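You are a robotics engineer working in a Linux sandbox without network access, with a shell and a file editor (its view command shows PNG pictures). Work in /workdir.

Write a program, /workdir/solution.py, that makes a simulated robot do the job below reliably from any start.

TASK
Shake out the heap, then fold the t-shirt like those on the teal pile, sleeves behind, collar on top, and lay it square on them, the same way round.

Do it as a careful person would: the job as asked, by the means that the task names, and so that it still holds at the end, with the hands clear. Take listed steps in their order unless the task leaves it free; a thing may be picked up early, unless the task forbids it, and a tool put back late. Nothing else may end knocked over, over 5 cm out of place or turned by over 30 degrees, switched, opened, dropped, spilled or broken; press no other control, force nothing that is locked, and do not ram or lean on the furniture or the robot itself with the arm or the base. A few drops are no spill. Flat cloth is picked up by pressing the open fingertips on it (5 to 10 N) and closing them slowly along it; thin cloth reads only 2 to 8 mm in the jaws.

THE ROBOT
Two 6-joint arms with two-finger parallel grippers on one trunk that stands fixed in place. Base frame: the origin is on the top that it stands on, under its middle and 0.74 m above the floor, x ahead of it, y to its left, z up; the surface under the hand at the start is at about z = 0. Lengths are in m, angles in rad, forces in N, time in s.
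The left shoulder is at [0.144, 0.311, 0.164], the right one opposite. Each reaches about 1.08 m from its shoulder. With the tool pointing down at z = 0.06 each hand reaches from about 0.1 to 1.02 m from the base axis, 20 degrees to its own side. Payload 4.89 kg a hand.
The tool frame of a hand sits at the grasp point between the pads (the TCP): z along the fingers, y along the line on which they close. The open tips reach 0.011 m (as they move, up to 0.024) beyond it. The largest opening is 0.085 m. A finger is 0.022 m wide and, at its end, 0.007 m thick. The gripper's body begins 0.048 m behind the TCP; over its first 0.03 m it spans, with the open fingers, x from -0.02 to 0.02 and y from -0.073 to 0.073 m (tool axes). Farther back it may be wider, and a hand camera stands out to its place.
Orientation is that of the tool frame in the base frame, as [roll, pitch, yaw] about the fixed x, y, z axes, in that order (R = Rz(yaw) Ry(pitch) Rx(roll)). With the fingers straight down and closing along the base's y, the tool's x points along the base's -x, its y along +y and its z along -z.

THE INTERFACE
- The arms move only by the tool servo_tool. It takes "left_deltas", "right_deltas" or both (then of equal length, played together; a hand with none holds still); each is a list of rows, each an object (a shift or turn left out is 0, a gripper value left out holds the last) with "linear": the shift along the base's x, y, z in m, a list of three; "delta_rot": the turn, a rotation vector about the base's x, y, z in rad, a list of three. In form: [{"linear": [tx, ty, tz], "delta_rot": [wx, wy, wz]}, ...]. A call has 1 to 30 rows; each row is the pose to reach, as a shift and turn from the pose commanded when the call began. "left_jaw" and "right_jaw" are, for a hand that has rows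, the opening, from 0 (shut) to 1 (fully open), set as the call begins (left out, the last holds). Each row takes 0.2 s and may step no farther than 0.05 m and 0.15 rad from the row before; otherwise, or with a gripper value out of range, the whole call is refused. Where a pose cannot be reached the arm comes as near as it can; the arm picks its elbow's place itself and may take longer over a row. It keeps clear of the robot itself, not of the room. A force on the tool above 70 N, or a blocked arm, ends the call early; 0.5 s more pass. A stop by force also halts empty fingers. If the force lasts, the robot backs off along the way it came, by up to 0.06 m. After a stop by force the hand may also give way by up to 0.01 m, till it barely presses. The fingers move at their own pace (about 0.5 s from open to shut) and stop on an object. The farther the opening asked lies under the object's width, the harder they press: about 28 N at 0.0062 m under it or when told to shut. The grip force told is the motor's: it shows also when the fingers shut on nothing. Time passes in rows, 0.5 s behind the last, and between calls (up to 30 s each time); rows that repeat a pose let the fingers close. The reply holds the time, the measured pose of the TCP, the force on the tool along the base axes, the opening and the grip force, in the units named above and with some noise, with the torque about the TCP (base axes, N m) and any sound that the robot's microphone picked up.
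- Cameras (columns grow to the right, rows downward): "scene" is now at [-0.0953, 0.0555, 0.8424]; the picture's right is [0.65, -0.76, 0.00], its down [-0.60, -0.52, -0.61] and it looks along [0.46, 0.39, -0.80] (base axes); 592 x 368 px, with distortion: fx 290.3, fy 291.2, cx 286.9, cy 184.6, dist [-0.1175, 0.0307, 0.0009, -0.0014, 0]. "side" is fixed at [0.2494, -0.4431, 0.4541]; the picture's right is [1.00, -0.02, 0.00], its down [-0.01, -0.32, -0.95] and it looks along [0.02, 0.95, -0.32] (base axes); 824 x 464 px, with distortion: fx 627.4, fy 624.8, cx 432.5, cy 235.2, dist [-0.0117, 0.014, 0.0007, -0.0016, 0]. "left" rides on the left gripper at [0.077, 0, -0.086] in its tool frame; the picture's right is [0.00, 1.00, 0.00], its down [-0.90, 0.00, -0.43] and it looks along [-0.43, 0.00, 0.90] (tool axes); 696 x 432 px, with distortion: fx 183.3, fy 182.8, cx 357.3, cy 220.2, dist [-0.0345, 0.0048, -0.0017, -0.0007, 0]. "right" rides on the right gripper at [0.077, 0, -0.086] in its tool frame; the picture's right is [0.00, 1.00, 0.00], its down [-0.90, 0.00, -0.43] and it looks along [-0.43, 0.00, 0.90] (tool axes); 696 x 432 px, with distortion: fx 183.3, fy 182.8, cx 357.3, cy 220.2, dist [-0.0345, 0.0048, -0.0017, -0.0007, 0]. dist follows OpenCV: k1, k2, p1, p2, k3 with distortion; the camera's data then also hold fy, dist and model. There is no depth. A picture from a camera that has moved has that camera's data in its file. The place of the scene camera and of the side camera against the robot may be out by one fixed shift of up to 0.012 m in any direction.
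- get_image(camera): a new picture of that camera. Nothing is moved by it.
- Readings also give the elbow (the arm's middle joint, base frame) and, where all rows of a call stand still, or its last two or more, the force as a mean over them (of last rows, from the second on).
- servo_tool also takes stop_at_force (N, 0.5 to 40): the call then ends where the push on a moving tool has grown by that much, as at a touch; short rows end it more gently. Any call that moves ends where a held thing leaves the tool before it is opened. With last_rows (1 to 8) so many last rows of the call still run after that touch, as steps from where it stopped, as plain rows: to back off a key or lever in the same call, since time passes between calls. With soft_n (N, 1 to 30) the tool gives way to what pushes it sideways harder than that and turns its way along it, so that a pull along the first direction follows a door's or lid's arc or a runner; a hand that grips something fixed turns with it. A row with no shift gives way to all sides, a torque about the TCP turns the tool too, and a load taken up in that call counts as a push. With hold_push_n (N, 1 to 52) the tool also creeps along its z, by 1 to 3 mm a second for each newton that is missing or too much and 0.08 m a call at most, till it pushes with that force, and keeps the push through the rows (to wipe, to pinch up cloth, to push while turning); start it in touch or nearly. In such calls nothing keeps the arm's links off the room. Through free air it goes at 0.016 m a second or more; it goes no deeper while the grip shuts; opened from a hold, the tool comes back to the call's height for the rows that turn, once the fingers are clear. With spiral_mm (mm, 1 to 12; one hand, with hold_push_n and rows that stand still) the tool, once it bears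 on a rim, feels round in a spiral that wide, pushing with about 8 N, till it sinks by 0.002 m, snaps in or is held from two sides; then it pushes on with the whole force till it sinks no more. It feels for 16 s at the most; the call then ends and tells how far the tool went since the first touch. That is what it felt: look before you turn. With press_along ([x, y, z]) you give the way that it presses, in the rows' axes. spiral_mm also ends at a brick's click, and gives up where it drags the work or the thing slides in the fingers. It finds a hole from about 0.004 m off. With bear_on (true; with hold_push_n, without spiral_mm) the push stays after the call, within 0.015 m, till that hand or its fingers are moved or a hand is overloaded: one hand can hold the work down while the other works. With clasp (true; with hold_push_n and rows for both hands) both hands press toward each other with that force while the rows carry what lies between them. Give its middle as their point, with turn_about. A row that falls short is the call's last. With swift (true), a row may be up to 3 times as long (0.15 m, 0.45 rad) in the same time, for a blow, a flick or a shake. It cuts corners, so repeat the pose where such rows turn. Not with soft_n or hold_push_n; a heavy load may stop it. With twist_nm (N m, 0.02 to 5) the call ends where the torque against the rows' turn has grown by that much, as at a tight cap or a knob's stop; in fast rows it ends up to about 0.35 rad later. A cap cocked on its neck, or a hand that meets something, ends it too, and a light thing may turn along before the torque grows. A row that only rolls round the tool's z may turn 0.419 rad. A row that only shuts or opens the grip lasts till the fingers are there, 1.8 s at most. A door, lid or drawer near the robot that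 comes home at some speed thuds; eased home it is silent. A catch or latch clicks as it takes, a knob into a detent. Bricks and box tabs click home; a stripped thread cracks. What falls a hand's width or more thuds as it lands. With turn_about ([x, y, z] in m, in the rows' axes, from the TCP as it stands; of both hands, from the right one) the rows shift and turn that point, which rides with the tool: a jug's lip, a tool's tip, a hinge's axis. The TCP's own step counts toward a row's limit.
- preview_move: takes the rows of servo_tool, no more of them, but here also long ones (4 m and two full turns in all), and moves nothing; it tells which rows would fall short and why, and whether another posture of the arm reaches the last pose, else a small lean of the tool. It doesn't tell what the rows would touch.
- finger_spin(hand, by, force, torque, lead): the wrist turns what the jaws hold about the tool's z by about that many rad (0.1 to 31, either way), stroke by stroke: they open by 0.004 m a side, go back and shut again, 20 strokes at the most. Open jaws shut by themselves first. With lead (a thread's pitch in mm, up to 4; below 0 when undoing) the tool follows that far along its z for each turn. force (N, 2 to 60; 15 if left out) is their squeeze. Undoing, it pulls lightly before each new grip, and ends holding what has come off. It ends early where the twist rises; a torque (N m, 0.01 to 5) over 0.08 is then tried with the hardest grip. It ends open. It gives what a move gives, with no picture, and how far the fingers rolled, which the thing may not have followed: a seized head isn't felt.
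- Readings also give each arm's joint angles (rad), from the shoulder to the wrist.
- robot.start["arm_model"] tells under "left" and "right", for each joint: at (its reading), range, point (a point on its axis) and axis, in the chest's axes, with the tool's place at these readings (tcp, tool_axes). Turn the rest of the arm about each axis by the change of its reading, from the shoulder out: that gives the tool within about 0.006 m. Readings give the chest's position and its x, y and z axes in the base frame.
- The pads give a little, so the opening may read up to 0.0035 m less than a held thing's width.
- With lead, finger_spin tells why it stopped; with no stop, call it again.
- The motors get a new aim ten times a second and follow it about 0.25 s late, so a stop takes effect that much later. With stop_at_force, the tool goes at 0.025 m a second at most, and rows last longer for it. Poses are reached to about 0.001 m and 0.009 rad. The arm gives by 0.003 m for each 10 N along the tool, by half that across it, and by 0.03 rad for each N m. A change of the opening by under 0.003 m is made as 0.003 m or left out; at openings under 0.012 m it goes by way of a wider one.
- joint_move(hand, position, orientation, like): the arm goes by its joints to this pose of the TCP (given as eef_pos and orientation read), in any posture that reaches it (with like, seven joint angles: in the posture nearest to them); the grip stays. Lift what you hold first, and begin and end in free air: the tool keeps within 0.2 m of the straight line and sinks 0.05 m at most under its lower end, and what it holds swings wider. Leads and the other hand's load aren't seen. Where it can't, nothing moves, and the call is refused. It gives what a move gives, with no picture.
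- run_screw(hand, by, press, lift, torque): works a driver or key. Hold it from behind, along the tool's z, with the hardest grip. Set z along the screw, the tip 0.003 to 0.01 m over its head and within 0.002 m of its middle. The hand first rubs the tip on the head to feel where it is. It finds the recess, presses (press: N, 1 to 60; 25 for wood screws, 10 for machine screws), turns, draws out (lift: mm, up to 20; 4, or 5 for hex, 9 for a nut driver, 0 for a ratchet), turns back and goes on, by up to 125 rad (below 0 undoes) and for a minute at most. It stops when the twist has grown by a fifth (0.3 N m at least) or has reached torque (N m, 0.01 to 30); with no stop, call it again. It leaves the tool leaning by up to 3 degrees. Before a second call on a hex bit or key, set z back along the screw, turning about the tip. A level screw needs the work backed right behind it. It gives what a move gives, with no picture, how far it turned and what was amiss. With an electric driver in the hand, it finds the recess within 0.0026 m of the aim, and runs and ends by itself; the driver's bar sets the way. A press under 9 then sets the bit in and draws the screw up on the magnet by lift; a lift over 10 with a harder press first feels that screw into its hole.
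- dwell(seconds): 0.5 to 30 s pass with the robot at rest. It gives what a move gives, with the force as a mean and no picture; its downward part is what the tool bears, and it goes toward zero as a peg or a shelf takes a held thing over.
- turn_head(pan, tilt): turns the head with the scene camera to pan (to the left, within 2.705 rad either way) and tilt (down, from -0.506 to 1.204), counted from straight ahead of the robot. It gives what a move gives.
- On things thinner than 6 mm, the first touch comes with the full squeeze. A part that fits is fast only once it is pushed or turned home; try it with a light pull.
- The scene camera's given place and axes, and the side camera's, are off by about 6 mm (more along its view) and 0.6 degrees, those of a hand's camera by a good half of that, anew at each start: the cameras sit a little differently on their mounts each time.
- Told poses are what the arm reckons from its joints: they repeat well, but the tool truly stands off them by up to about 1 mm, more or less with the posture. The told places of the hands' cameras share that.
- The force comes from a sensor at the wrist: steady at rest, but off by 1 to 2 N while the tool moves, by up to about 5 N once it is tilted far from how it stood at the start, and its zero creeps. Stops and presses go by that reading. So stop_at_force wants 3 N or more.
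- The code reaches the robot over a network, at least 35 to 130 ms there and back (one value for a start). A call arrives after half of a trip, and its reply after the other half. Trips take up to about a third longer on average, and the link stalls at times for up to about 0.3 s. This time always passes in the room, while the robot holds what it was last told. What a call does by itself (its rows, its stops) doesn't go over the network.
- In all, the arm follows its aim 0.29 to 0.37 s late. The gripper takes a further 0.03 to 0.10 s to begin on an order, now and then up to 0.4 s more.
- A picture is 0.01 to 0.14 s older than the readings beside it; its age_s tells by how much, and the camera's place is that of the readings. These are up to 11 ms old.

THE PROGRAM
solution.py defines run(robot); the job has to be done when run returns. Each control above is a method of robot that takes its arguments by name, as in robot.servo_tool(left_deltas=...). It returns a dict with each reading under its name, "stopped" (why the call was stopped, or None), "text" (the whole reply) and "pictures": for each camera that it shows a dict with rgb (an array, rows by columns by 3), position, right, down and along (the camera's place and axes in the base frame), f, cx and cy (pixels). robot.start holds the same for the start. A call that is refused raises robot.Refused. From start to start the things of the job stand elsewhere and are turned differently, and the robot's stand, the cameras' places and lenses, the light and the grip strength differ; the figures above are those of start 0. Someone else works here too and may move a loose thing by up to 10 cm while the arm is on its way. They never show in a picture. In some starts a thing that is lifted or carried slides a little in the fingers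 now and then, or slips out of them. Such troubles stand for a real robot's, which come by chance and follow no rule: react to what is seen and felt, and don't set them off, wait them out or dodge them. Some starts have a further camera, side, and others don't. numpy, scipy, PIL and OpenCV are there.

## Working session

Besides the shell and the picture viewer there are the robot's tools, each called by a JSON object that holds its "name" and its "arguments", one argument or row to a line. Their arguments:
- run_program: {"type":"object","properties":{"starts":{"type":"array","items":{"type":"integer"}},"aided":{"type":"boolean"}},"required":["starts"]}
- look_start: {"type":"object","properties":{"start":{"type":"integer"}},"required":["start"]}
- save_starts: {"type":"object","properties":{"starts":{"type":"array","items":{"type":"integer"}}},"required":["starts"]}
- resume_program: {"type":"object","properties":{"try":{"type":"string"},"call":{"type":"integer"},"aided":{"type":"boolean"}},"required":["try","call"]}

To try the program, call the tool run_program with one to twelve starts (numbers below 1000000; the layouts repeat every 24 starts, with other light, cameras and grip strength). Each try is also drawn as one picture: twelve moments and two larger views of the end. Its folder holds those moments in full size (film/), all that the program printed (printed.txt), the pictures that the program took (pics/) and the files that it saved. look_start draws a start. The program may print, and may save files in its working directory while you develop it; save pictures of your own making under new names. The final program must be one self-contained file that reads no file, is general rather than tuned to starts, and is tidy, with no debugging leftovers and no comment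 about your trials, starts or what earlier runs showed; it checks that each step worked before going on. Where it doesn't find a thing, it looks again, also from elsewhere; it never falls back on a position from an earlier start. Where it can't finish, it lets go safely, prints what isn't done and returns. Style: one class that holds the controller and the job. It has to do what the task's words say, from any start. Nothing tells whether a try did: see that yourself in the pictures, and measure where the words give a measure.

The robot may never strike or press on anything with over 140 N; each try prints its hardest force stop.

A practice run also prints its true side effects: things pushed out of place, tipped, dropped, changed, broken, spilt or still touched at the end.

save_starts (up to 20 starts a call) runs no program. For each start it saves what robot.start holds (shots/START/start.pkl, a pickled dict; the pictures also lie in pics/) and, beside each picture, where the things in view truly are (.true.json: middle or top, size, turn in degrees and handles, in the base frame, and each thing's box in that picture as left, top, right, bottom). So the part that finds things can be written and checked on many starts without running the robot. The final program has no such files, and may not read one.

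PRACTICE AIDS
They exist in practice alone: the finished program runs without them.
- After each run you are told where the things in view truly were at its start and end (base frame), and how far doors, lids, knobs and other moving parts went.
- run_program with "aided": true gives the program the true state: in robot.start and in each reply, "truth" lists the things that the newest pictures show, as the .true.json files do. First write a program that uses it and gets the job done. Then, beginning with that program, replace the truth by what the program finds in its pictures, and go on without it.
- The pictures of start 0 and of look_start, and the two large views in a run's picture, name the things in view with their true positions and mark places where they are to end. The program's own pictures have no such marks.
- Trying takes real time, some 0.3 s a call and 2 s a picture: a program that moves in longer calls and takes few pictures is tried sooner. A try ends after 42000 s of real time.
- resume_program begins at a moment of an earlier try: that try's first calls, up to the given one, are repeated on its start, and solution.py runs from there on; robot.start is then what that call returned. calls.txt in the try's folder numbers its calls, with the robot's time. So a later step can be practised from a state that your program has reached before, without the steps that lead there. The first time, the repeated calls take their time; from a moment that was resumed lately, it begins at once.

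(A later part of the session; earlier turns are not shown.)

```bash
cd /workdir && cat src/e_job.py
```

```text
    # ---------------------------------------------------------------- the job

    def look_round(self):
        """Pictures of the whole table from the head, with the arms out of the way."""
        self.travel(HOME)
        pictures = []
        for pan in np.array([0.9, 0, -0.9]) * np.copysign(1, self.state["head pan, tilt"][0]):
            self.call("turn_head", pan=float(pan), tilt=1.1)
            pictures.append(self.picture("scene"))
        self.call("turn_head", pan=0.0, tilt=1.05)
        return pictures

    def survey(self):
        """Finds the table, the pile and the heap, and chooses where to fold."""
        for hand in HANDS:
            self.face_forward(hand)
        pictures = self.look_round()
        self.table = self.find_table(pictures)
        things = self.find_things(pictures + [self.picture(hand) for hand in HANDS])
        if len(things) < 2:
            raise RuntimeError("the heap and the pile were not both found")
        self.calibrate(things[0])
        self.shirt, self.place = (things[1], self.pile["heading"] + np.pi), self.folding_place()

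    def find_pile(self, centre):
        """Measures the pile from above, unless its print shows that it has not moved; gives the hand that saw it."""
        for height in (0.36, 0.46, 0.54):
            hand = self.look(centre, centre + self.ring((0.08, 0.42 * height), 16), height)
            picture, top = self.picture(hand), self.pile["top"] if self.pile else 0.04
            pile = self.pile if self.pile and self.shows_print(picture, top, 0.005) else self.measure_pile(picture, centre, top)
            if pile:
                self.pile = pile
                return hand
        raise RuntimeError("the pile could not be made out")

    def calibrate(self, centre):
        """Looks at the pile from several sides with both hands, to learn its height and how the cameras sit."""
        for _ in range(2):
            first = self.find_pile(centre)
            centre, views = self.pile["centre"], [(first, self.pile["picture"])]
            for hand, count in ((first, 2), (OTHER[first], 3)):
                yaws = [self.pose(hand)[3]] if hand == first else []
                for shift in self.ring((0.1,), count)[1:]:
                    self.look(centre + shift, centre + self.ring((0.06, 0.12), 8), 0.36, 0.15, [hand], yaws)
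                    yaws.append(self.pose(hand)[3])
                    views.append((hand, self.picture(hand)))
            fit = self.fit_mounts(views)
            if fit:
                self.mounts, top = fit
                self.pile = self.measure_pile(self.remount(views[0][1], self.mounts[first]), centre, top) or self.pile
                return

    def see_shirt(self, size, height, z=0.004):
        """Looks down on the shirt, expected within a box of that size; again where a part is out of sight."""
        spots = np.array([(a, b) for a in np.linspace(-0.5, 0.5, 5) for b in np.linspace(-0.5, 0.5, 5) if abs(a * b) < 0.2])
        centre, pictures = self.shirt[0], []
        spots = spots * size @ self.axes(self.shirt[1])
        for attempt in range(3):
            pictures.append(self.picture(self.look(centre, centre + spots, height + 0.03 * attempt, 0.15)))
            shape = self.outline(pictures, centre, z)
            if not shape:
                things = [thing for thing in self.find_things(self.look_round()) if self.to_box(thing, self.pile) > 0]
                centre = things[0] if things else self.pile["centre"]
            elif len(shape["cut"]) > 20 and attempt < 2:
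                centre = shape["points"].mean(0)
                spots = (shape["cut"][::len(shape["cut"]) // 6, None] + self.ring((0.035,), 4)).reshape(-1, 2) - centre
            else:
                return shape
        raise RuntimeError("the shirt was not found")

    def take(self, plan, shape):
        """Pinches the cloth as a plan begins; gives the head's picture from just before."""
        cost, paths = plan
        if cost > 80:
            raise RuntimeError("the cloth lies out of the hands' reach")
        middle = shape["points"].mean(0)
        self.travel({hand: path[0] for hand, path in paths.items()}, dict.fromkeys(HANDS, 0.7))
        self.paths, before = paths, self.picture("scene")
        self.pinch({hand: path[1] for hand, path in paths.items()},
                   {hand: self.unit(self.angle(middle - path[1, :2])) for hand, path in paths.items()})
        return before

    def shake_out(self, shape, corners, hang, level=0.0):
        """Takes the shirt by two corners, shakes it open and lays it down with its free end trailing."""
        corners = sorted(corners, key=lambda corner: corner[0] @ self.unit(self.shirt[1] + np.pi / 2))
        plan = partial(self.plan_shake, corners, level, hang)
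        place = self.staging_place(plan, hang[1] / 2, hang[1] / 2 - 0.03, self.angle(corners[0][0] - corners[1][0]) + np.pi / 2, self.place[1])
        self.take(plan(place), shape)
        self.carry(2, -7)
        self.shirt = place
        self.draw_taut(-8)
        jerk = np.r_[-0.04 * self.unit(place[1]), -0.06, 0, 0, 0]
        self.play({hand: [path[-7] + k * jerk for k in (1, 1, 0, 0) * 3 + (0, 0)] for hand, path in self.paths.items()},
                  step=0.1, swift=True)
        self.carry(-6, -2)
        self.release()

    def turn_over(self, shape, outward):
        """Takes the shirt by its hem and lays it flat on its other face: at the folding place, if that is its front.

        While the shoulders are doubled over they may hide the print."""
        for _ in range(2):
            points = np.array([self.outermost(shape, outward + sign * np.pi / 4) for sign in (1, -1)])
            outward = self.angle(points[0] - points[1]) - np.pi / 2
        plan, place = partial(self.plan_hem, points, outward), self.place
        front = shape["print"] > PRINTED or shape["area"] < 0.11
        if not front or plan(place)[0] > 20:
            place = self.staging_place(plan, 0.21, 0.24, outward + np.pi, self.place[1] + np.pi * front)
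        self.take(plan(place), shape)
        self.carry(2, -2)
        self.shirt = place
        self.release()

    def lies_ready(self, shape, heading, reach):
        """Whether the shirt lies on its front at the folding place, its trunk flat and both sleeves reaching out."""
        astray = np.linalg.norm(shape["points"].mean(0) - self.place[0]) + 0.3 * abs(self.wrap(heading - self.place[1]))
        if astray > 0.2 or shape["print"] > PRINTED or shape["area"] < 0.11:
            return False
        middle, heading, length = self.centre_line(shape, heading)
        amiss, sleeve = self.flatness(shape, middle - length / 2 * self.unit(heading), heading)
        return length > 0.412 and amiss < 0.003 and sleeve > reach

    def spread_out(self):
        """Shakes and turns the shirt until it lies ready to be folded; gives its outline."""
        turns = 0
        while self.state["t"] < PATIENCE:
            shape = self.see_shirt(*(((0.5, 0.54), 0.49) if self.held else ((0.32, 0.32), 0.42)))
            heading, likeness = self.find_hem(shape, self.shirt[1])
            hem = likeness > (0.905 if shape["area"] > 0.105 else 0.945)
            if hem and self.lies_ready(shape, heading, 0.205 - 0.005 * turns):
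                self.shirt = self.centre_line(shape, heading)[:2]
                return shape
            turns = turns + 1 if hem and turns < 6 else 0
            if turns:
                self.turn_over(shape, heading)
            else:
                self.shake_out(shape, *self.find_grips(shape))
        raise RuntimeError("the shirt could not be laid flat")

    def fold_side(self, sign):
        """Folds a side with its sleeve over the back: the first from the spread shirt, the second in line with the first."""
        shape = self.spread_out() if sign > 0 else self.see_shirt((0.48, 0.5), 0.47)
        (middle, heading), widths = self.shirt, self.pile["size"][1] - NARROWER
        points = np.array([self.outermost(shape, heading + sign * (np.pi / 2 + 0.25), 0.017),
                           self.outermost(shape, heading + sign * np.pi / 4)])
        edge = widths / 2
        if sign < 0:
            self.expect(shape, heading, (0.39, 0.225), (0.47, 0.385), "the first side is not folded in")
            edge = self.fold_edge(shape, middle, heading, (points - middle) @ self.unit(heading))
        before = self.take(self.plan_side(points, middle, heading, sign, DRAG + widths - edge), shape)
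        drift, out = self.drift(before, self.picture("scene"), sign), self.unit(heading + sign * np.pi / 2)
        for path in self.paths.values():
            inward = (path[1, :2] - path[:, :2]) @ out
            more = np.clip(np.polyval(drift, (path[1, :2] - middle) @ self.unit(heading)), -DRAG, DRAG)
            path[:, :2] += np.outer(2 * more * np.minimum(inward / inward[-3], 1), out)
        self.carry(2, -2)
        self.release()

    def expect(self, shape, heading, least, most, trouble):
        """Makes sure that an outline measures as it should along a heading and across it."""
        size = np.ptp(shape["points"] @ self.axes(heading).T, axis=0)
        if (size < least).any() or (size > most).any():
            raise RuntimeError(trouble)

    def halve(self):
        """Folds the hem over onto the shoulders."""
        shape = self.see_shirt((0.5, 0.26), 0.44, 0.008)
        strip, (length, width) = self.fit_box(shape["points"], self.shirt[1], (0.15, 0.9)), self.pile["size"]
        self.expect(shape, strip["heading"], (0.39, width - 0.035), (0.47, width + 0.035), "the sides are not folded in")
        points, ahead = self.find_end(shape, strip), self.unit(strip["heading"])
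        fold = strip["centre"] + (length + 0.031 - strip["size"][0] / 2) * ahead
        self.take(self.plan_halve(points, strip["heading"] + np.pi, 2 * (points[0] - fold) @ ahead), shape)
        self.carry(2, -2)
        self.release()
        self.shirt = fold - length / 2 * ahead, strip["heading"]

    def stack(self):
        """Lays the packet on the pile, collar over collar."""
        self.find_pile(self.pile["centre"])
        shape = self.see_shirt((0.3, 0.26), 0.38, 0.012)
        packet = self.fit_box(shape["points"], self.shirt[1], (0.25, 0.88))
        self.expect(shape, packet["heading"], self.pile["size"] - 0.04, self.pile["size"] + 0.04, "the shirt is not folded to size")
        self.take(self.plan_stack(self.find_end(shape, packet), packet["heading"] + np.pi, np.linspace(-0.05, 0.125, 8)), shape)
        hang = -1 - len(LAY_BY_FOLD)
        self.carry(2, hang)
        self.call("dwell", seconds=0.5)
        self.shirt = self.pile["centre"], self.pile["heading"] + np.pi
        self.carry(hang, -2)
        self.release(0.35)

    def see_top(self):
        """Looks down on the pile with the shirt on it; gives the picture and their outline."""
        centre = self.pile["centre"]
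        picture = self.picture(self.look(centre, centre + self.ring((0.07, 0.13, 0.17), 12), 0.38))
        grid, colours, seen = self.plan_view(picture, centre, 0.3, self.pile["top"] + PACKET / 2)
        blobs = self.blobs(grid, ndimage.binary_opening(self.teal(colours, seen)), 0.02)
        if not blobs:
            raise RuntimeError("the pile could not be made out")
        return picture, self.shape(grid, ndimage.binary_fill_holes(blobs[0]))

    def square_up(self):
        """Smooths the fold down and brushes the collar sideways until it lies over the pile's."""
        self.brush((-0.07, 0), (-0.008, 0))
        for _ in range(3):
            aside = self.aside(*self.see_top())
            if abs(aside) < 0.008:
                return
            self.brush((0.055, aside / 2), (0, -np.copysign(min(abs(aside) + 0.005, 0.024), aside)))

    def check(self):
        """Makes sure that the shirt keeps to the pile's edges and shows its print where the pile did."""
        picture, shape = self.see_top()
        if self.to_box(shape["points"], self.pile).max() > 0.022:
            raise RuntimeError("the shirt sticks out over the pile")
        if not self.shows_print(picture, self.pile["top"] + PACKET, 0.035):
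            raise RuntimeError("the shirt does not lie smooth and square on the pile")

    def take_off(self):
        """Takes the shirt off the pile by its shoulders, if it lies there, and shakes it out."""
        if self.to_box(self.shirt[0], self.pile) < 0:
            picture, shape = self.see_top()
            if not self.outline([picture], self.pile["centre"], 0.004):
                corners = [(point, self.pile["heading"]) for point in self.find_end(shape, self.pile)]
                self.shake_out(shape, corners, BY_SHOULDERS, self.pile["top"] + 0.008)

    def attempt(self, *steps):
        """Takes steps in turn, each a second time if it fails; gives the trouble that remains, if any."""
        for step in steps:
            for last in (False, True):
                try:
                    step()
                    break
                except (RuntimeError, ValueError, IndexError, self.robot.Refused) as trouble:
                    self.let_go()
                    if last:
                        return trouble
        return None

    def do_job(self):
        trouble = self.attempt(self.survey)
        if not trouble:
            for _ in range(4):
                trouble = self.attempt(self.take_off, partial(self.fold_side, 1), partial(self.fold_side, -1),
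                                       self.halve, self.stack, self.square_up, self.check)
                if not trouble or self.state["t"] > 0.7 * PATIENCE:
                    break
        if trouble:
            print("The shirt is not neatly folded on the pile:", trouble)


def run(robot):
    ShirtFolder(robot).do_job()
```

```bash
cd /workdir && cat src/c_move.py; cat src/z_dev.py src/zz_var.py
```

```text
    # ---------------------------------------------------------------- moving

    def call(self, name, **arguments):
        reply = getattr(self.robot, name)(**arguments)
        if "left_eef_pos" in reply:
            self.state = reply
        return reply

    def fill(self, paths, step, turn):
        """Rows from where the hands are through their waypoints, in step with each other."""
        paths = {hand: np.vstack([self.pose(hand), path]) for hand, path in paths.items()}
        moves = np.diff(list(paths.values()), axis=1)
        counts = np.maximum(np.linalg.norm(moves[..., :3], axis=-1) / step, np.linalg.norm(moves[..., 3:], axis=-1) / turn)
        counts = np.maximum(np.ceil(counts.max(0)), 1).astype(int)
        return {hand: np.vstack([np.linspace(a, b, n + 1)[1:] for a, b, n in zip(path, path[1:], counts)])
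                for hand, path in paths.items()}

    def play(self, paths, jaws=None, step=0.046, turn=0.14, **options):
        """Moves the hands through their waypoints together and checks that they arrived."""
        rows = self.fill(paths, step, turn)
        count = max(map(len, rows.values()))
        for part in np.array_split(np.arange(count), -(-count // 30)):
            arguments = {hand + "_jaw": jaw for hand, jaw in (jaws or {}).items()}
            for hand in rows:
                (tcp, rot), (tcps, rots) = self.frame(self.pose(hand)), self.frame(rows[hand][part])
                turns = Rotation.from_matrix(rots @ rot.T).as_rotvec()
                arguments[hand + "_deltas"] = [{"linear": shift.tolist(), "delta_rot": w.tolist()}
                                               for shift, w in zip(tcps - tcp, turns)]
            stopped = self.call("servo_tool", **arguments, **options)["stopped"]
            if stopped:
                if "outside" in stopped and self.table:
                    self.table = [(normal, offset - 0.01 * wall, wall) for normal, offset, wall in self.table]
                raise RuntimeError("a move was stopped: " + stopped)
            for hand in rows:
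                error = self.pose(hand) - rows[hand][part[-1]]
                if np.linalg.norm(error[:3]) > 0.02 or np.linalg.norm(error[3:]) > 0.1:
                    raise RuntimeError(f"the {hand} hand fell short of its goal")

    @staticmethod
    def duration(a, b):
        return np.maximum(np.linalg.norm((b - a)[..., :3], axis=-1) / 0.45, np.linalg.norm((b - a)[..., 3:], axis=-1) / 1.5)

    def way_round(self, goals, seed):
        """Waypoints that take both hands to their goals, bettered in turn at random, and the room that they lack."""
        random = np.random.default_rng(seed)
        share = np.arange(31) / 30
        spare = np.minimum(0.15 * np.minimum(share, 1 - share) - 0.008, 0.012)

        def rate(hand, vias):
            way = np.concatenate([vias[:, :1]] + [np.linspace(vias[:, k], vias[:, k + 1], 11, axis=1)[:, 1:] for k in range(3)], 1)
            slack, spheres = self.slack(hand, way)
            return slack + 0.003 - min(0, *slack[0, [0, -1]]), spheres

        def lack():
            room = self.apart(rated["left"][1], rated["right"][1]) - spare
            return -min(room.min() - min(0, *room[[0, -1]]), rated["left"][0].min(), rated["right"][0].min())

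        best = {hand: np.linspace(self.pose(hand), goals[hand], 4) for hand in HANDS}
        rated = {hand: [x[0] for x in rate(hand, best[hand][None])] for hand in HANDS}
        for attempt, hand in enumerate(HANDS * 12):
            if lack() <= 0:
                break
            vias = best[hand] + np.zeros((120, 1, 1))
            vias[1::3, 1:3] = best[hand][np.sort(random.integers(0, 4, (40, 2)))]
            vias[2::6, 1:3, 0] = HOME[hand][0] - 0.1
            spread = np.linspace(0, 1.4 - 0.04 * attempt, 120)[:, None, None] * [0.1, 0.15, 0.1, 0.2, 0.25, 0.25]
            vias[:, 1:3] += spread * (0.7 * random.normal(size=(120, 1, 6)) + 0.6 * random.normal(size=(120, 2, 6)))
            vias[1:, 1:3, 2] = np.maximum(vias[1:, 1:3, 2], 0.135)
            slack, spheres = rate(hand, vias)
            cost = (self.strain(slack) + self.strain(self.apart(spheres, rated[OTHER[hand]][1]) - spare)).sum(1)
            k = (cost + 3 * self.duration(vias[:, :-1], vias[:, 1:]).sum(1)).argmin()
            best[hand], rated[hand] = vias[k], (slack[k], spheres[k])
        return {hand: via[1:] for hand, via in best.items()}, lack()

    def travel(self, goals, jaws=None):
        """Takes the empty hands to their goals; if no way is clear or they are held up, by way of their home poses."""
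        for attempt, aim in enumerate((goals, goals, HOME, goals, HOME, goals)):
            way, lack = self.way_round(aim, attempt)
            if lack < 0.012 + 0.002 * attempt:
                with suppress(RuntimeError):
                    self.play(way, jaws, step=0.09, turn=0.28, swift=True)
                    if aim is goals:
                        return
        raise RuntimeError("the hands found no way to their goals")

    def tool_at(self, hand, joints):
        """The TCP's position and orientation at joint angles."""
        model = self.robot.start["arm_model"][hand]
        tcp, rot = np.array(model["tcp"]), Rotation.from_matrix(np.transpose(model["tool_axes"]))
        for k in reversed(range(len(joints))):
            turn = Rotation.from_rotvec((joints[k] - model["at"][k]) * np.array(model["axis"][k]))
            tcp, rot = model["point"][k] + turn.apply(tcp - model["point"][k]), turn * rot
        return {"position": (tcp + self.state["chest position"]).tolist(), "orientation": rot.as_euler("xyz").tolist()}

    def face_forward(self, hand):
        """Turns an arm round, standing upright, if it reaches backward over its shoulder."""
        now = self.state[hand + "_joint angles"][0]
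        if abs(self.wrap(now - self.arm(hand, self.pose(hand))[0]["q1"])) > 0.5:
            for base, shoulder, elbow in [(share * now, -0.2, 0.45) for share in (1, 0.5, 0)] + [(0, -0.3, 1.5)]:
                joints = [base, shoulder, 0.0, elbow, shoulder + elbow, np.pi / 2, 0.0]
                if self.call("joint_move", hand=hand, like=joints, **self.tool_at(hand, joints))["stopped"]:
                    raise RuntimeError(f"the {hand} arm could not be turned round")

    def ring(self, radii, count):
        """The origin and points on circles round it."""
        return np.vstack([[0, 0]] + [r * self.unit(np.arange(count) * 2 * np.pi / count) for r in radii])

    def lens(self, hand):
        """A hand's camera in the axes of its tool."""
        picture, start = self.robot.start["pictures"][hand], self.robot.start
        rot = Rotation.from_euler("xyz", start[hand + "_orientation"]).as_matrix()
        axes = {key: np.asarray(picture[key]) @ rot for key in ("right", "down", "along")}
        return dict(picture, position=(np.asarray(picture["position"]) - start[hand + "_eef_pos"]) @ rot, **axes)

    def look(self, centre, points, height, central=0.3, hands=HANDS, shun=()):
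        """Brings a hand camera over a place, with the points in plain sight and its yaw far from those to shun; gives the hand."""
        points = np.c_[points, np.zeros(len(points))]
        best = (np.inf, None, None)
        for hand in hands:
            lens, other = self.lens(hand), OTHER[hand]
            views = np.array([[*(centre + shift), z, yaw, *lean] for shift in self.ring((0.06, 0.13), 6)
                              for z in (height, height + 0.08) for yaw in np.arange(-4, 4.1, 0.5)
                              for lean in self.ring((0.35,), 6)])
            eyes = views[:, :3].copy()
            rots = self.frame(views)[1]
            views[:, :3] += rots @ ([0, 0, TIP] - lens["position"])
            slack, spheres = self.slack(hand, views)
            inside = self.project(lens, (points - self.frame(views)[0][:, None]) @ rots)[2]
            cost = (self.strain(slack) + 30 * (~inside).mean(1) + 0.25 * self.duration(self.pose(hand), views)
                    + central * (((eyes[:, :2] - centre) / 0.06) ** 2).sum(1) + 3 * (eyes[:, 2] - height)
                    + sum(1.5 * np.cos(views[:, 3] - yaw) for yaw in shun))
            keep = np.argsort(cost)[:700]
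            cost[keep] += 30 * self.hidden(eyes[keep], points, *self.screens(hand, views[keep], True)).mean(1)
            keep = keep[np.argsort(cost[keep])[:15]]
            now = self.pose(other)
            rests = np.array([now] + [[x, SIDE[other] * y, z, yaw, 0, 0] for x in (0.2, 0.35, 0.5)
                                      for y in (0.0, 0.2, 0.35, 0.5, 0.65, 0.8) for z in (0.17, 0.4)
                                      for yaw in (now[3], np.clip(now[3], -1.5, 1.5))])
            rest_slack, rest_spheres = self.slack(other, rests)
            screens, radii = self.screens(other, rests, False)
            total = (cost[keep, None] + self.strain(rest_slack) + 0.25 * self.duration(now, rests)
                     + self.strain(self.apart(spheres[keep, None], rest_spheres[None]) - 0.02)
                     + 30 * self.hidden(eyes[keep, None], points, screens[None], radii).mean(-1))
            i, j = np.unravel_index(total.argmin(), total.shape)
            if total[i, j] < best[0]:
                best = (total[i, j], hand, {hand: views[keep[i]], other: rests[j]})
        self.travel(best[2], {best[1]: 1.0})
        return best[1]

    def holding(self, hand):
        return 0.001 < self.state[hand + "_grip_width"] < 0.025

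    def pinch(self, poses, inward):
        """Presses the open fingertips on the cloth and shuts them by steps; a miss is tried farther in."""
        for _ in range(3):
            down = {hand: [pose + [0, 0, 0.02, 0, 0, 0], pose] for hand, pose in poses.items()}
            self.play(self.ease(down) if len(down) == 2 else down)
            for jaw in (0.5, 0.33, 0.17):
                self.call("servo_tool", hold_push_n=7.0, press_along=[0, 0, -1],
                          **{hand + "_deltas": [{}] for hand in poses}, **{hand + "_jaw": jaw for hand in poses})
            self.call("servo_tool", **{hand + "_deltas": [{}] for hand in poses}, **{hand + "_jaw": 0.0 for hand in poses})
            poses = {hand: pose + np.r_[0.006 * inward[hand], 0, 0, 0, 0]
                     for hand, pose in poses.items() if not self.holding(hand)}
            if not poses:
                return
            self.play({hand: [pose + [0, 0, 0.04, 0, 0, 0]] * 3 for hand, pose in poses.items()}, dict.fromkeys(poses, 0.7))
        raise RuntimeError("the fingers did not catch the cloth")

    def carry(self, first, last):
        """Plays a stretch of the planned paths with cloth in the hands."""
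        self.play(self.ease({hand: path[first:last] for hand, path in self.paths.items()}))
        if not all(map(self.holding, HANDS)):
            raise RuntimeError("the cloth slipped out of the fingers")

    def draw_taut(self, slack):
        """Moves the hands apart by steps, from that waypoint toward the next, until the cloth pulls."""
        left, right = self.paths["left"], self.paths["right"]
        line, span = self.unit(self.angle(left[slack] - right[slack])), np.linalg.norm((left - right)[slack:slack + 2, :2], axis=1)

        def tension():
            return np.subtract(self.state["right_ft_force"], self.state["left_ft_force"])[:2] @ line / 2
        zero = tension()
        for share in np.arange(0.02, span[1] + 0.045 - span[0], 0.02) / (span[1] - span[0]):
            shares = np.r_[share, share, [min(share, 1)] * 4]
            poses = {hand: path[slack] + shares * (path[slack + 1] - path[slack]) for hand, path in self.paths.items()}
            self.play({hand: [pose] for hand, pose in poses.items()})
            if tension() - zero > 1.5:
                break
        for hand, path in self.paths.items():
            path[slack + 1:, :2] += poses[hand][:2] - path[slack + 1, :2]

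    def release(self, jaw=0.3):
        """Opens the fingers and leaves by the last two waypoints."""
        paths, self.paths, self.held = self.paths, None, [self.pose(hand)[:2] for hand in HANDS]
        rest = {hand: paths[hand][[-3, -3, -2, -1]] + self.pose(hand) - paths[hand][-3] for hand in HANDS}
        self.play(self.ease(rest), dict.fromkeys(HANDS, jaw))

    def brush(self, spot, shift):
        """Rests open fingertips lightly on a spot of the pile, if a hand reaches it, and draws them along; in the pile's axes."""
        axes = self.axes(self.pile["heading"])
        poses = np.array([[*(self.pile["centre"] + spot @ axes), self.pile["top"] + 0.02, yaw, *(pitch * axes[0])]
                          for yaw in self.pile["heading"] + np.pi * np.arange(-2, 3) for pitch in np.linspace(-0.45, 0.45, 7)])
        shift, options = np.r_[shift @ axes, 0, 0, 0, 0], []
        for hand in HANDS:
            slack, spheres = self.slack(hand, np.linspace(poses + 1.5 * HOVER, poses + shift - HOVER / 4, 4))
            slack = np.minimum(slack, self.apart(spheres, self.arm(OTHER[hand], HOME[OTHER[hand]])[1])).min(0)
            cost = 2 * self.strain(slack - 0.005) + np.linalg.norm(poses[:, 4:], axis=1) + 0.1 * self.duration(self.pose(hand), poses)
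            options.append((cost.min(), hand, cost.argmin()))
        cost, hand, k = min(options)
        if cost < 3:
            self.travel({hand: poses[k] + 1.5 * HOVER, OTHER[hand]: HOME[OTHER[hand]]}, {hand: 1.0})
            with suppress(RuntimeError):
                self.play({hand: [poses[k]]})
                self.call("servo_tool", stop_at_force=3.0, **{hand + "_deltas": [{"linear": [0, 0, -0.004 * n]} for n in range(1, 8)]})
                self.play({hand: self.pose(hand) + [0, 0, 0.002, 0, 0, 0] + np.outer((0, 0.5, 1), shift)})
            self.play({hand: [self.pose(hand) + HOVER]})

    def let_go(self):
        """Takes what the hands still hold to the nearer end of their paths, opens them and lifts them."""
        paths, self.paths = self.paths, None
        with suppress(RuntimeError, self.robot.Refused):
            if paths and any(self.holding(hand) for hand in HANDS):
                here = sum(np.linalg.norm((path - self.pose(hand))[1:-2, :3], axis=1) for hand, path in paths.items()).argmin() + 1
                rest = np.s_[here:0:-1] if 2 * here < len(paths["left"]) - 1 else np.s_[here:-2]
                self.play(self.ease({hand: path[rest] + [0, 0, 0.015, 0, 0, 0] for hand, path in paths.items()}))
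        with suppress(RuntimeError, self.robot.Refused):
            self.play({hand: [self.pose(hand)] * 3 + [self.pose(hand) + HOVER] for hand in HANDS}, dict.fromkeys(HANDS, 0.5))


import os, pickle, time, traceback, builtins, copy
np.set_printoptions(precision=3, suppress=True, linewidth=200)
_log = None
def log(*a):
    global _log
    _log = _log or open('log.txt', 'a')
    builtins.print(*a, file=_log, flush=True)
class Enough(Exception): pass
class Spy:
    def __init__(s, r): s.r = r
    def __getattr__(s, k): return getattr(s.r, k)
    def get_image(s, **k):
        r = s.r.get_image(**k)
        if r.get('truth') and k['camera'] in HANDS: log('TRUTH', r['truth'])
        return r
class Dev(ShirtFolder):
    step = 'start'; count = 0; extra = True; last = None
    def call(self, name, **k):
        t = time.time(); r = super().call(name, **k); L = self.state
        n = max([len(v) for kk, v in k.items() if kk.endswith('deltas')] + [0])
        log('   ', name, n, 't', L['t'], 'real %.0f' % (time.time() - t), *[x for h in HANDS for x in (h[0].upper(), self.pose(h), L[h + '_ft_force'], L[h + '_grip_width'])], r.get('stopped') or '')
        return r
    def save(self, p, name):
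        f = '%02d_%s_%s.pkl' % (self.count, self.step, name); p['pile'] = self.pile and {k: v for k, v in self.pile.items() if k != 'picture'}; pickle.dump((p, None), open(f, 'wb')); self.count += 1; return f
    def picture(self, cam):
        p = super().picture(cam); self.last = (p, self.save(p, 'look' if cam != 'scene' else 'scene')); return p
    def snap(self, name, cams):
        for cam in cams:
            if self.extra and cam in self.robot.start['pictures']: self.save(ShirtFolder.picture(self, cam), name + cam[:2])
    def take(self, plan, shape):
        cost, paths = plan
        p, f = self.last; p['marks'] = [(k, path[i, :2]) for path in paths.values() for k, i in ((0, 1), (1, -3))]; pickle.dump((p, None), open(f, 'wb'))
        log('PLAN', self.step, 'cost %.1f' % cost, 'apart %.3f' % self.apart(*[self.arm(h, paths[h])[1] for h in HANDS]).min() if len(paths) == 2 else '')
        for h, p in paths.items(): log('PLAN  ', h, 'slack %.3f' % self.slack(h, p)[0].min(), p[1], p[-3], 'spin %.0f leans %.2f %.2f' % (np.degrees(p[-3, 3] - p[1, 3]), np.linalg.norm(p[1, 4:]), np.linalg.norm(p[-3, 4:])))
        r = super().take(plan, shape); log('PINCH', self.step, [self.state[h + '_grip_width'] for h in HANDS]); return r
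    def drift(self, *a):
        r = super().drift(*a); log('DRIFT', a[2], DRAG + np.polyval(r, [-0.1, 0.2]), self.shirt); return r
    def check(self):
        if FAULT.get('check'): FAULT['check'] -= 1; log('FAIL injected'); raise RuntimeError('injected')
        log('STEP check', self.state['t']); super().check(); log('DONE check')
    def carry(self, first, last):
        f = FAULT.get(self.step)
        if f:
            f[0] -= 1
            if f[0] == 0:
                log('INJECT', f); super().carry(first, f[1])
                self.play({h: [self.pose(h)] * 4 for h in f[2]}, dict.fromkeys(f[2], 0.35)); raise RuntimeError('injected')
        if self.step == 'stack' and last == -2:
            self.snap('hang', ('side', 'scene'))
        super().carry(first, last)
    def release(self, *a):
        if self.step == 'stack': self.snap('down', ('side', 'scene', 'left', 'right'))
        super().release(*a)
    def fit_mounts(self, views):
        r = super().fit_mounts(views); log('MOUNTS', r and ({k: 1000 * v for k, v in r[0].items()}, r[1]), [self.find_print(p, self.pile['top'])[2] for _, p in views]); return r
    def see_top(self):
        old, self.step = self.step, 'check'; picture, shape = r = super().see_top(); spots, found, scores = self.find_print(picture, self.pile['top'] + PACKET); d = (found - spots) @ self.axes(self.pile['heading']).T
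        log('CHECK', self.state['t'], 'over %.3f' % self.to_box(shape['points'], self.pile).max(), 'along', d[:, 0], 'left', d[:, 1], 'scores', scores, 'aside %.3f' % self.aside(picture, shape)); self.snap('end', ('side', 'scene')); self.step = old; return r
    def brush(self, spot, shift):
        old = self.step
        if spot[0] < 0: self.see_top()
        log('BRUSH', spot, shift); self.step = 'brush'; super().brush(spot, shift); self.step = old
    def best_place(self, *a):
        t = time.time(); r = super().best_place(*a); log('PLACE' if self.step == 'survey' else 'STAGE', r[0], '%.2f' % r[1], 'cpu %.0f' % (time.time() - t)); return r
    def expect(self, shape, heading, *a):
        log('SIZE', self.step, np.ptp(shape['points'] @ self.axes(heading).T, axis=0)); super().expect(shape, heading, *a)
    def centre_line(self, *a):
        r = super().centre_line(*a); log('FLAT', r); return r
    def flatness(self, *a):
        r = super().flatness(*a); log('AMISS', r); return r
    def find_hem(self, shape, *a):
        r = super().find_hem(shape, *a); log('HEM', np.array(r), 'print %.4f cut %.2f area %.3f length %.3f' % (shape['print'], len(shape['cut']) * CELL, len(shape['points']) * CELL ** 2, np.ptp(shape['points'] @ self.unit(r[0])))); return r
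    def find_grips(self, shape):
        c, hang = super().find_grips(shape); f = FAULT.pop('grips', None); a = self.angle(c[0][0] - c[1][0])
        if f == 'blunt': c = [(self.outermost(shape, a + k), a + k) for k in (1.57, -1.57)]
        if f == 'half': c = [c[0], (self.outermost(shape, a + 2.0), a + 2.0)]
        if f == 'in': c = [c[0], (c[1][0] + 0.04 * self.unit(a), c[1][1])]
        if f == 'swap': self.shirt = self.shirt[0], self.shirt[1] + np.pi
        log('GRIPS', f, hang); return c, hang
    def turn_over(self, shape, outward):
        if FAULT.pop('blind', None): shape = dict(shape, print=0)
        return ShirtFolder.turn_over(self, shape, outward)
    def fit_box(self, *a):
        r = super().fit_box(*a); log('BOX', self.step, r['centre'], '%.3f' % r['heading'], r['size']); return r
def _stage(name):
    f = getattr(Dev, name)
    def g(self, *a, **k):
        if self.state['t'] > LIMIT.get(name, 1e9): raise Enough(name)
        pickle.dump({k: getattr(self, k) for k in ('table', 'pile', 'mounts', 'place', 'shirt')}, open('state_%03d.st' % self.state['t'], 'wb'))
        old = self.step; self.step = name; log('STEP', name, self.state['t'], a if len(str(a)) < 300 else '')
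        try: r = f(self, *a, **k)
        except RuntimeError as e: log('FAIL', name, self.state['t'], e); raise
        except (ValueError, IndexError, self.robot.Refused) as e: log('FAIL', name, self.state['t'], traceback.format_exc()); raise
        finally: self.step = old
        if name == 'spread_out' and FAULT.get('stop') and not FAULT.get('check'): raise Enough('spread')
        log('DONE', name, self.state['t'], [self.pile[k] for k in ('centre', 'heading', 'size', 'top')] if name in ('survey', 'stack') else ''); return r
    setattr(Dev, name, g)
for _n in ('survey', 'spread_out', 'shake_out', 'turn_over', 'fold_side', 'halve', 'stack', 'square_up', 'take_off', 'let_go'): _stage(_n)
def run(robot):
    try: variant(int(os.getcwd().split('start')[-1]))
    except ValueError: LIMIT.clear()
    try: Dev(Spy(robot)).do_job()
    except Enough as e: log('ENOUGH', e); print('practice limit at', e)
    except Exception: log(traceback.format_exc()); print(traceback.format_exc())
LIMIT = {'shake_out': 450, 'turn_over': 500}
FAULT = {}
def variant(n):
    pass
```

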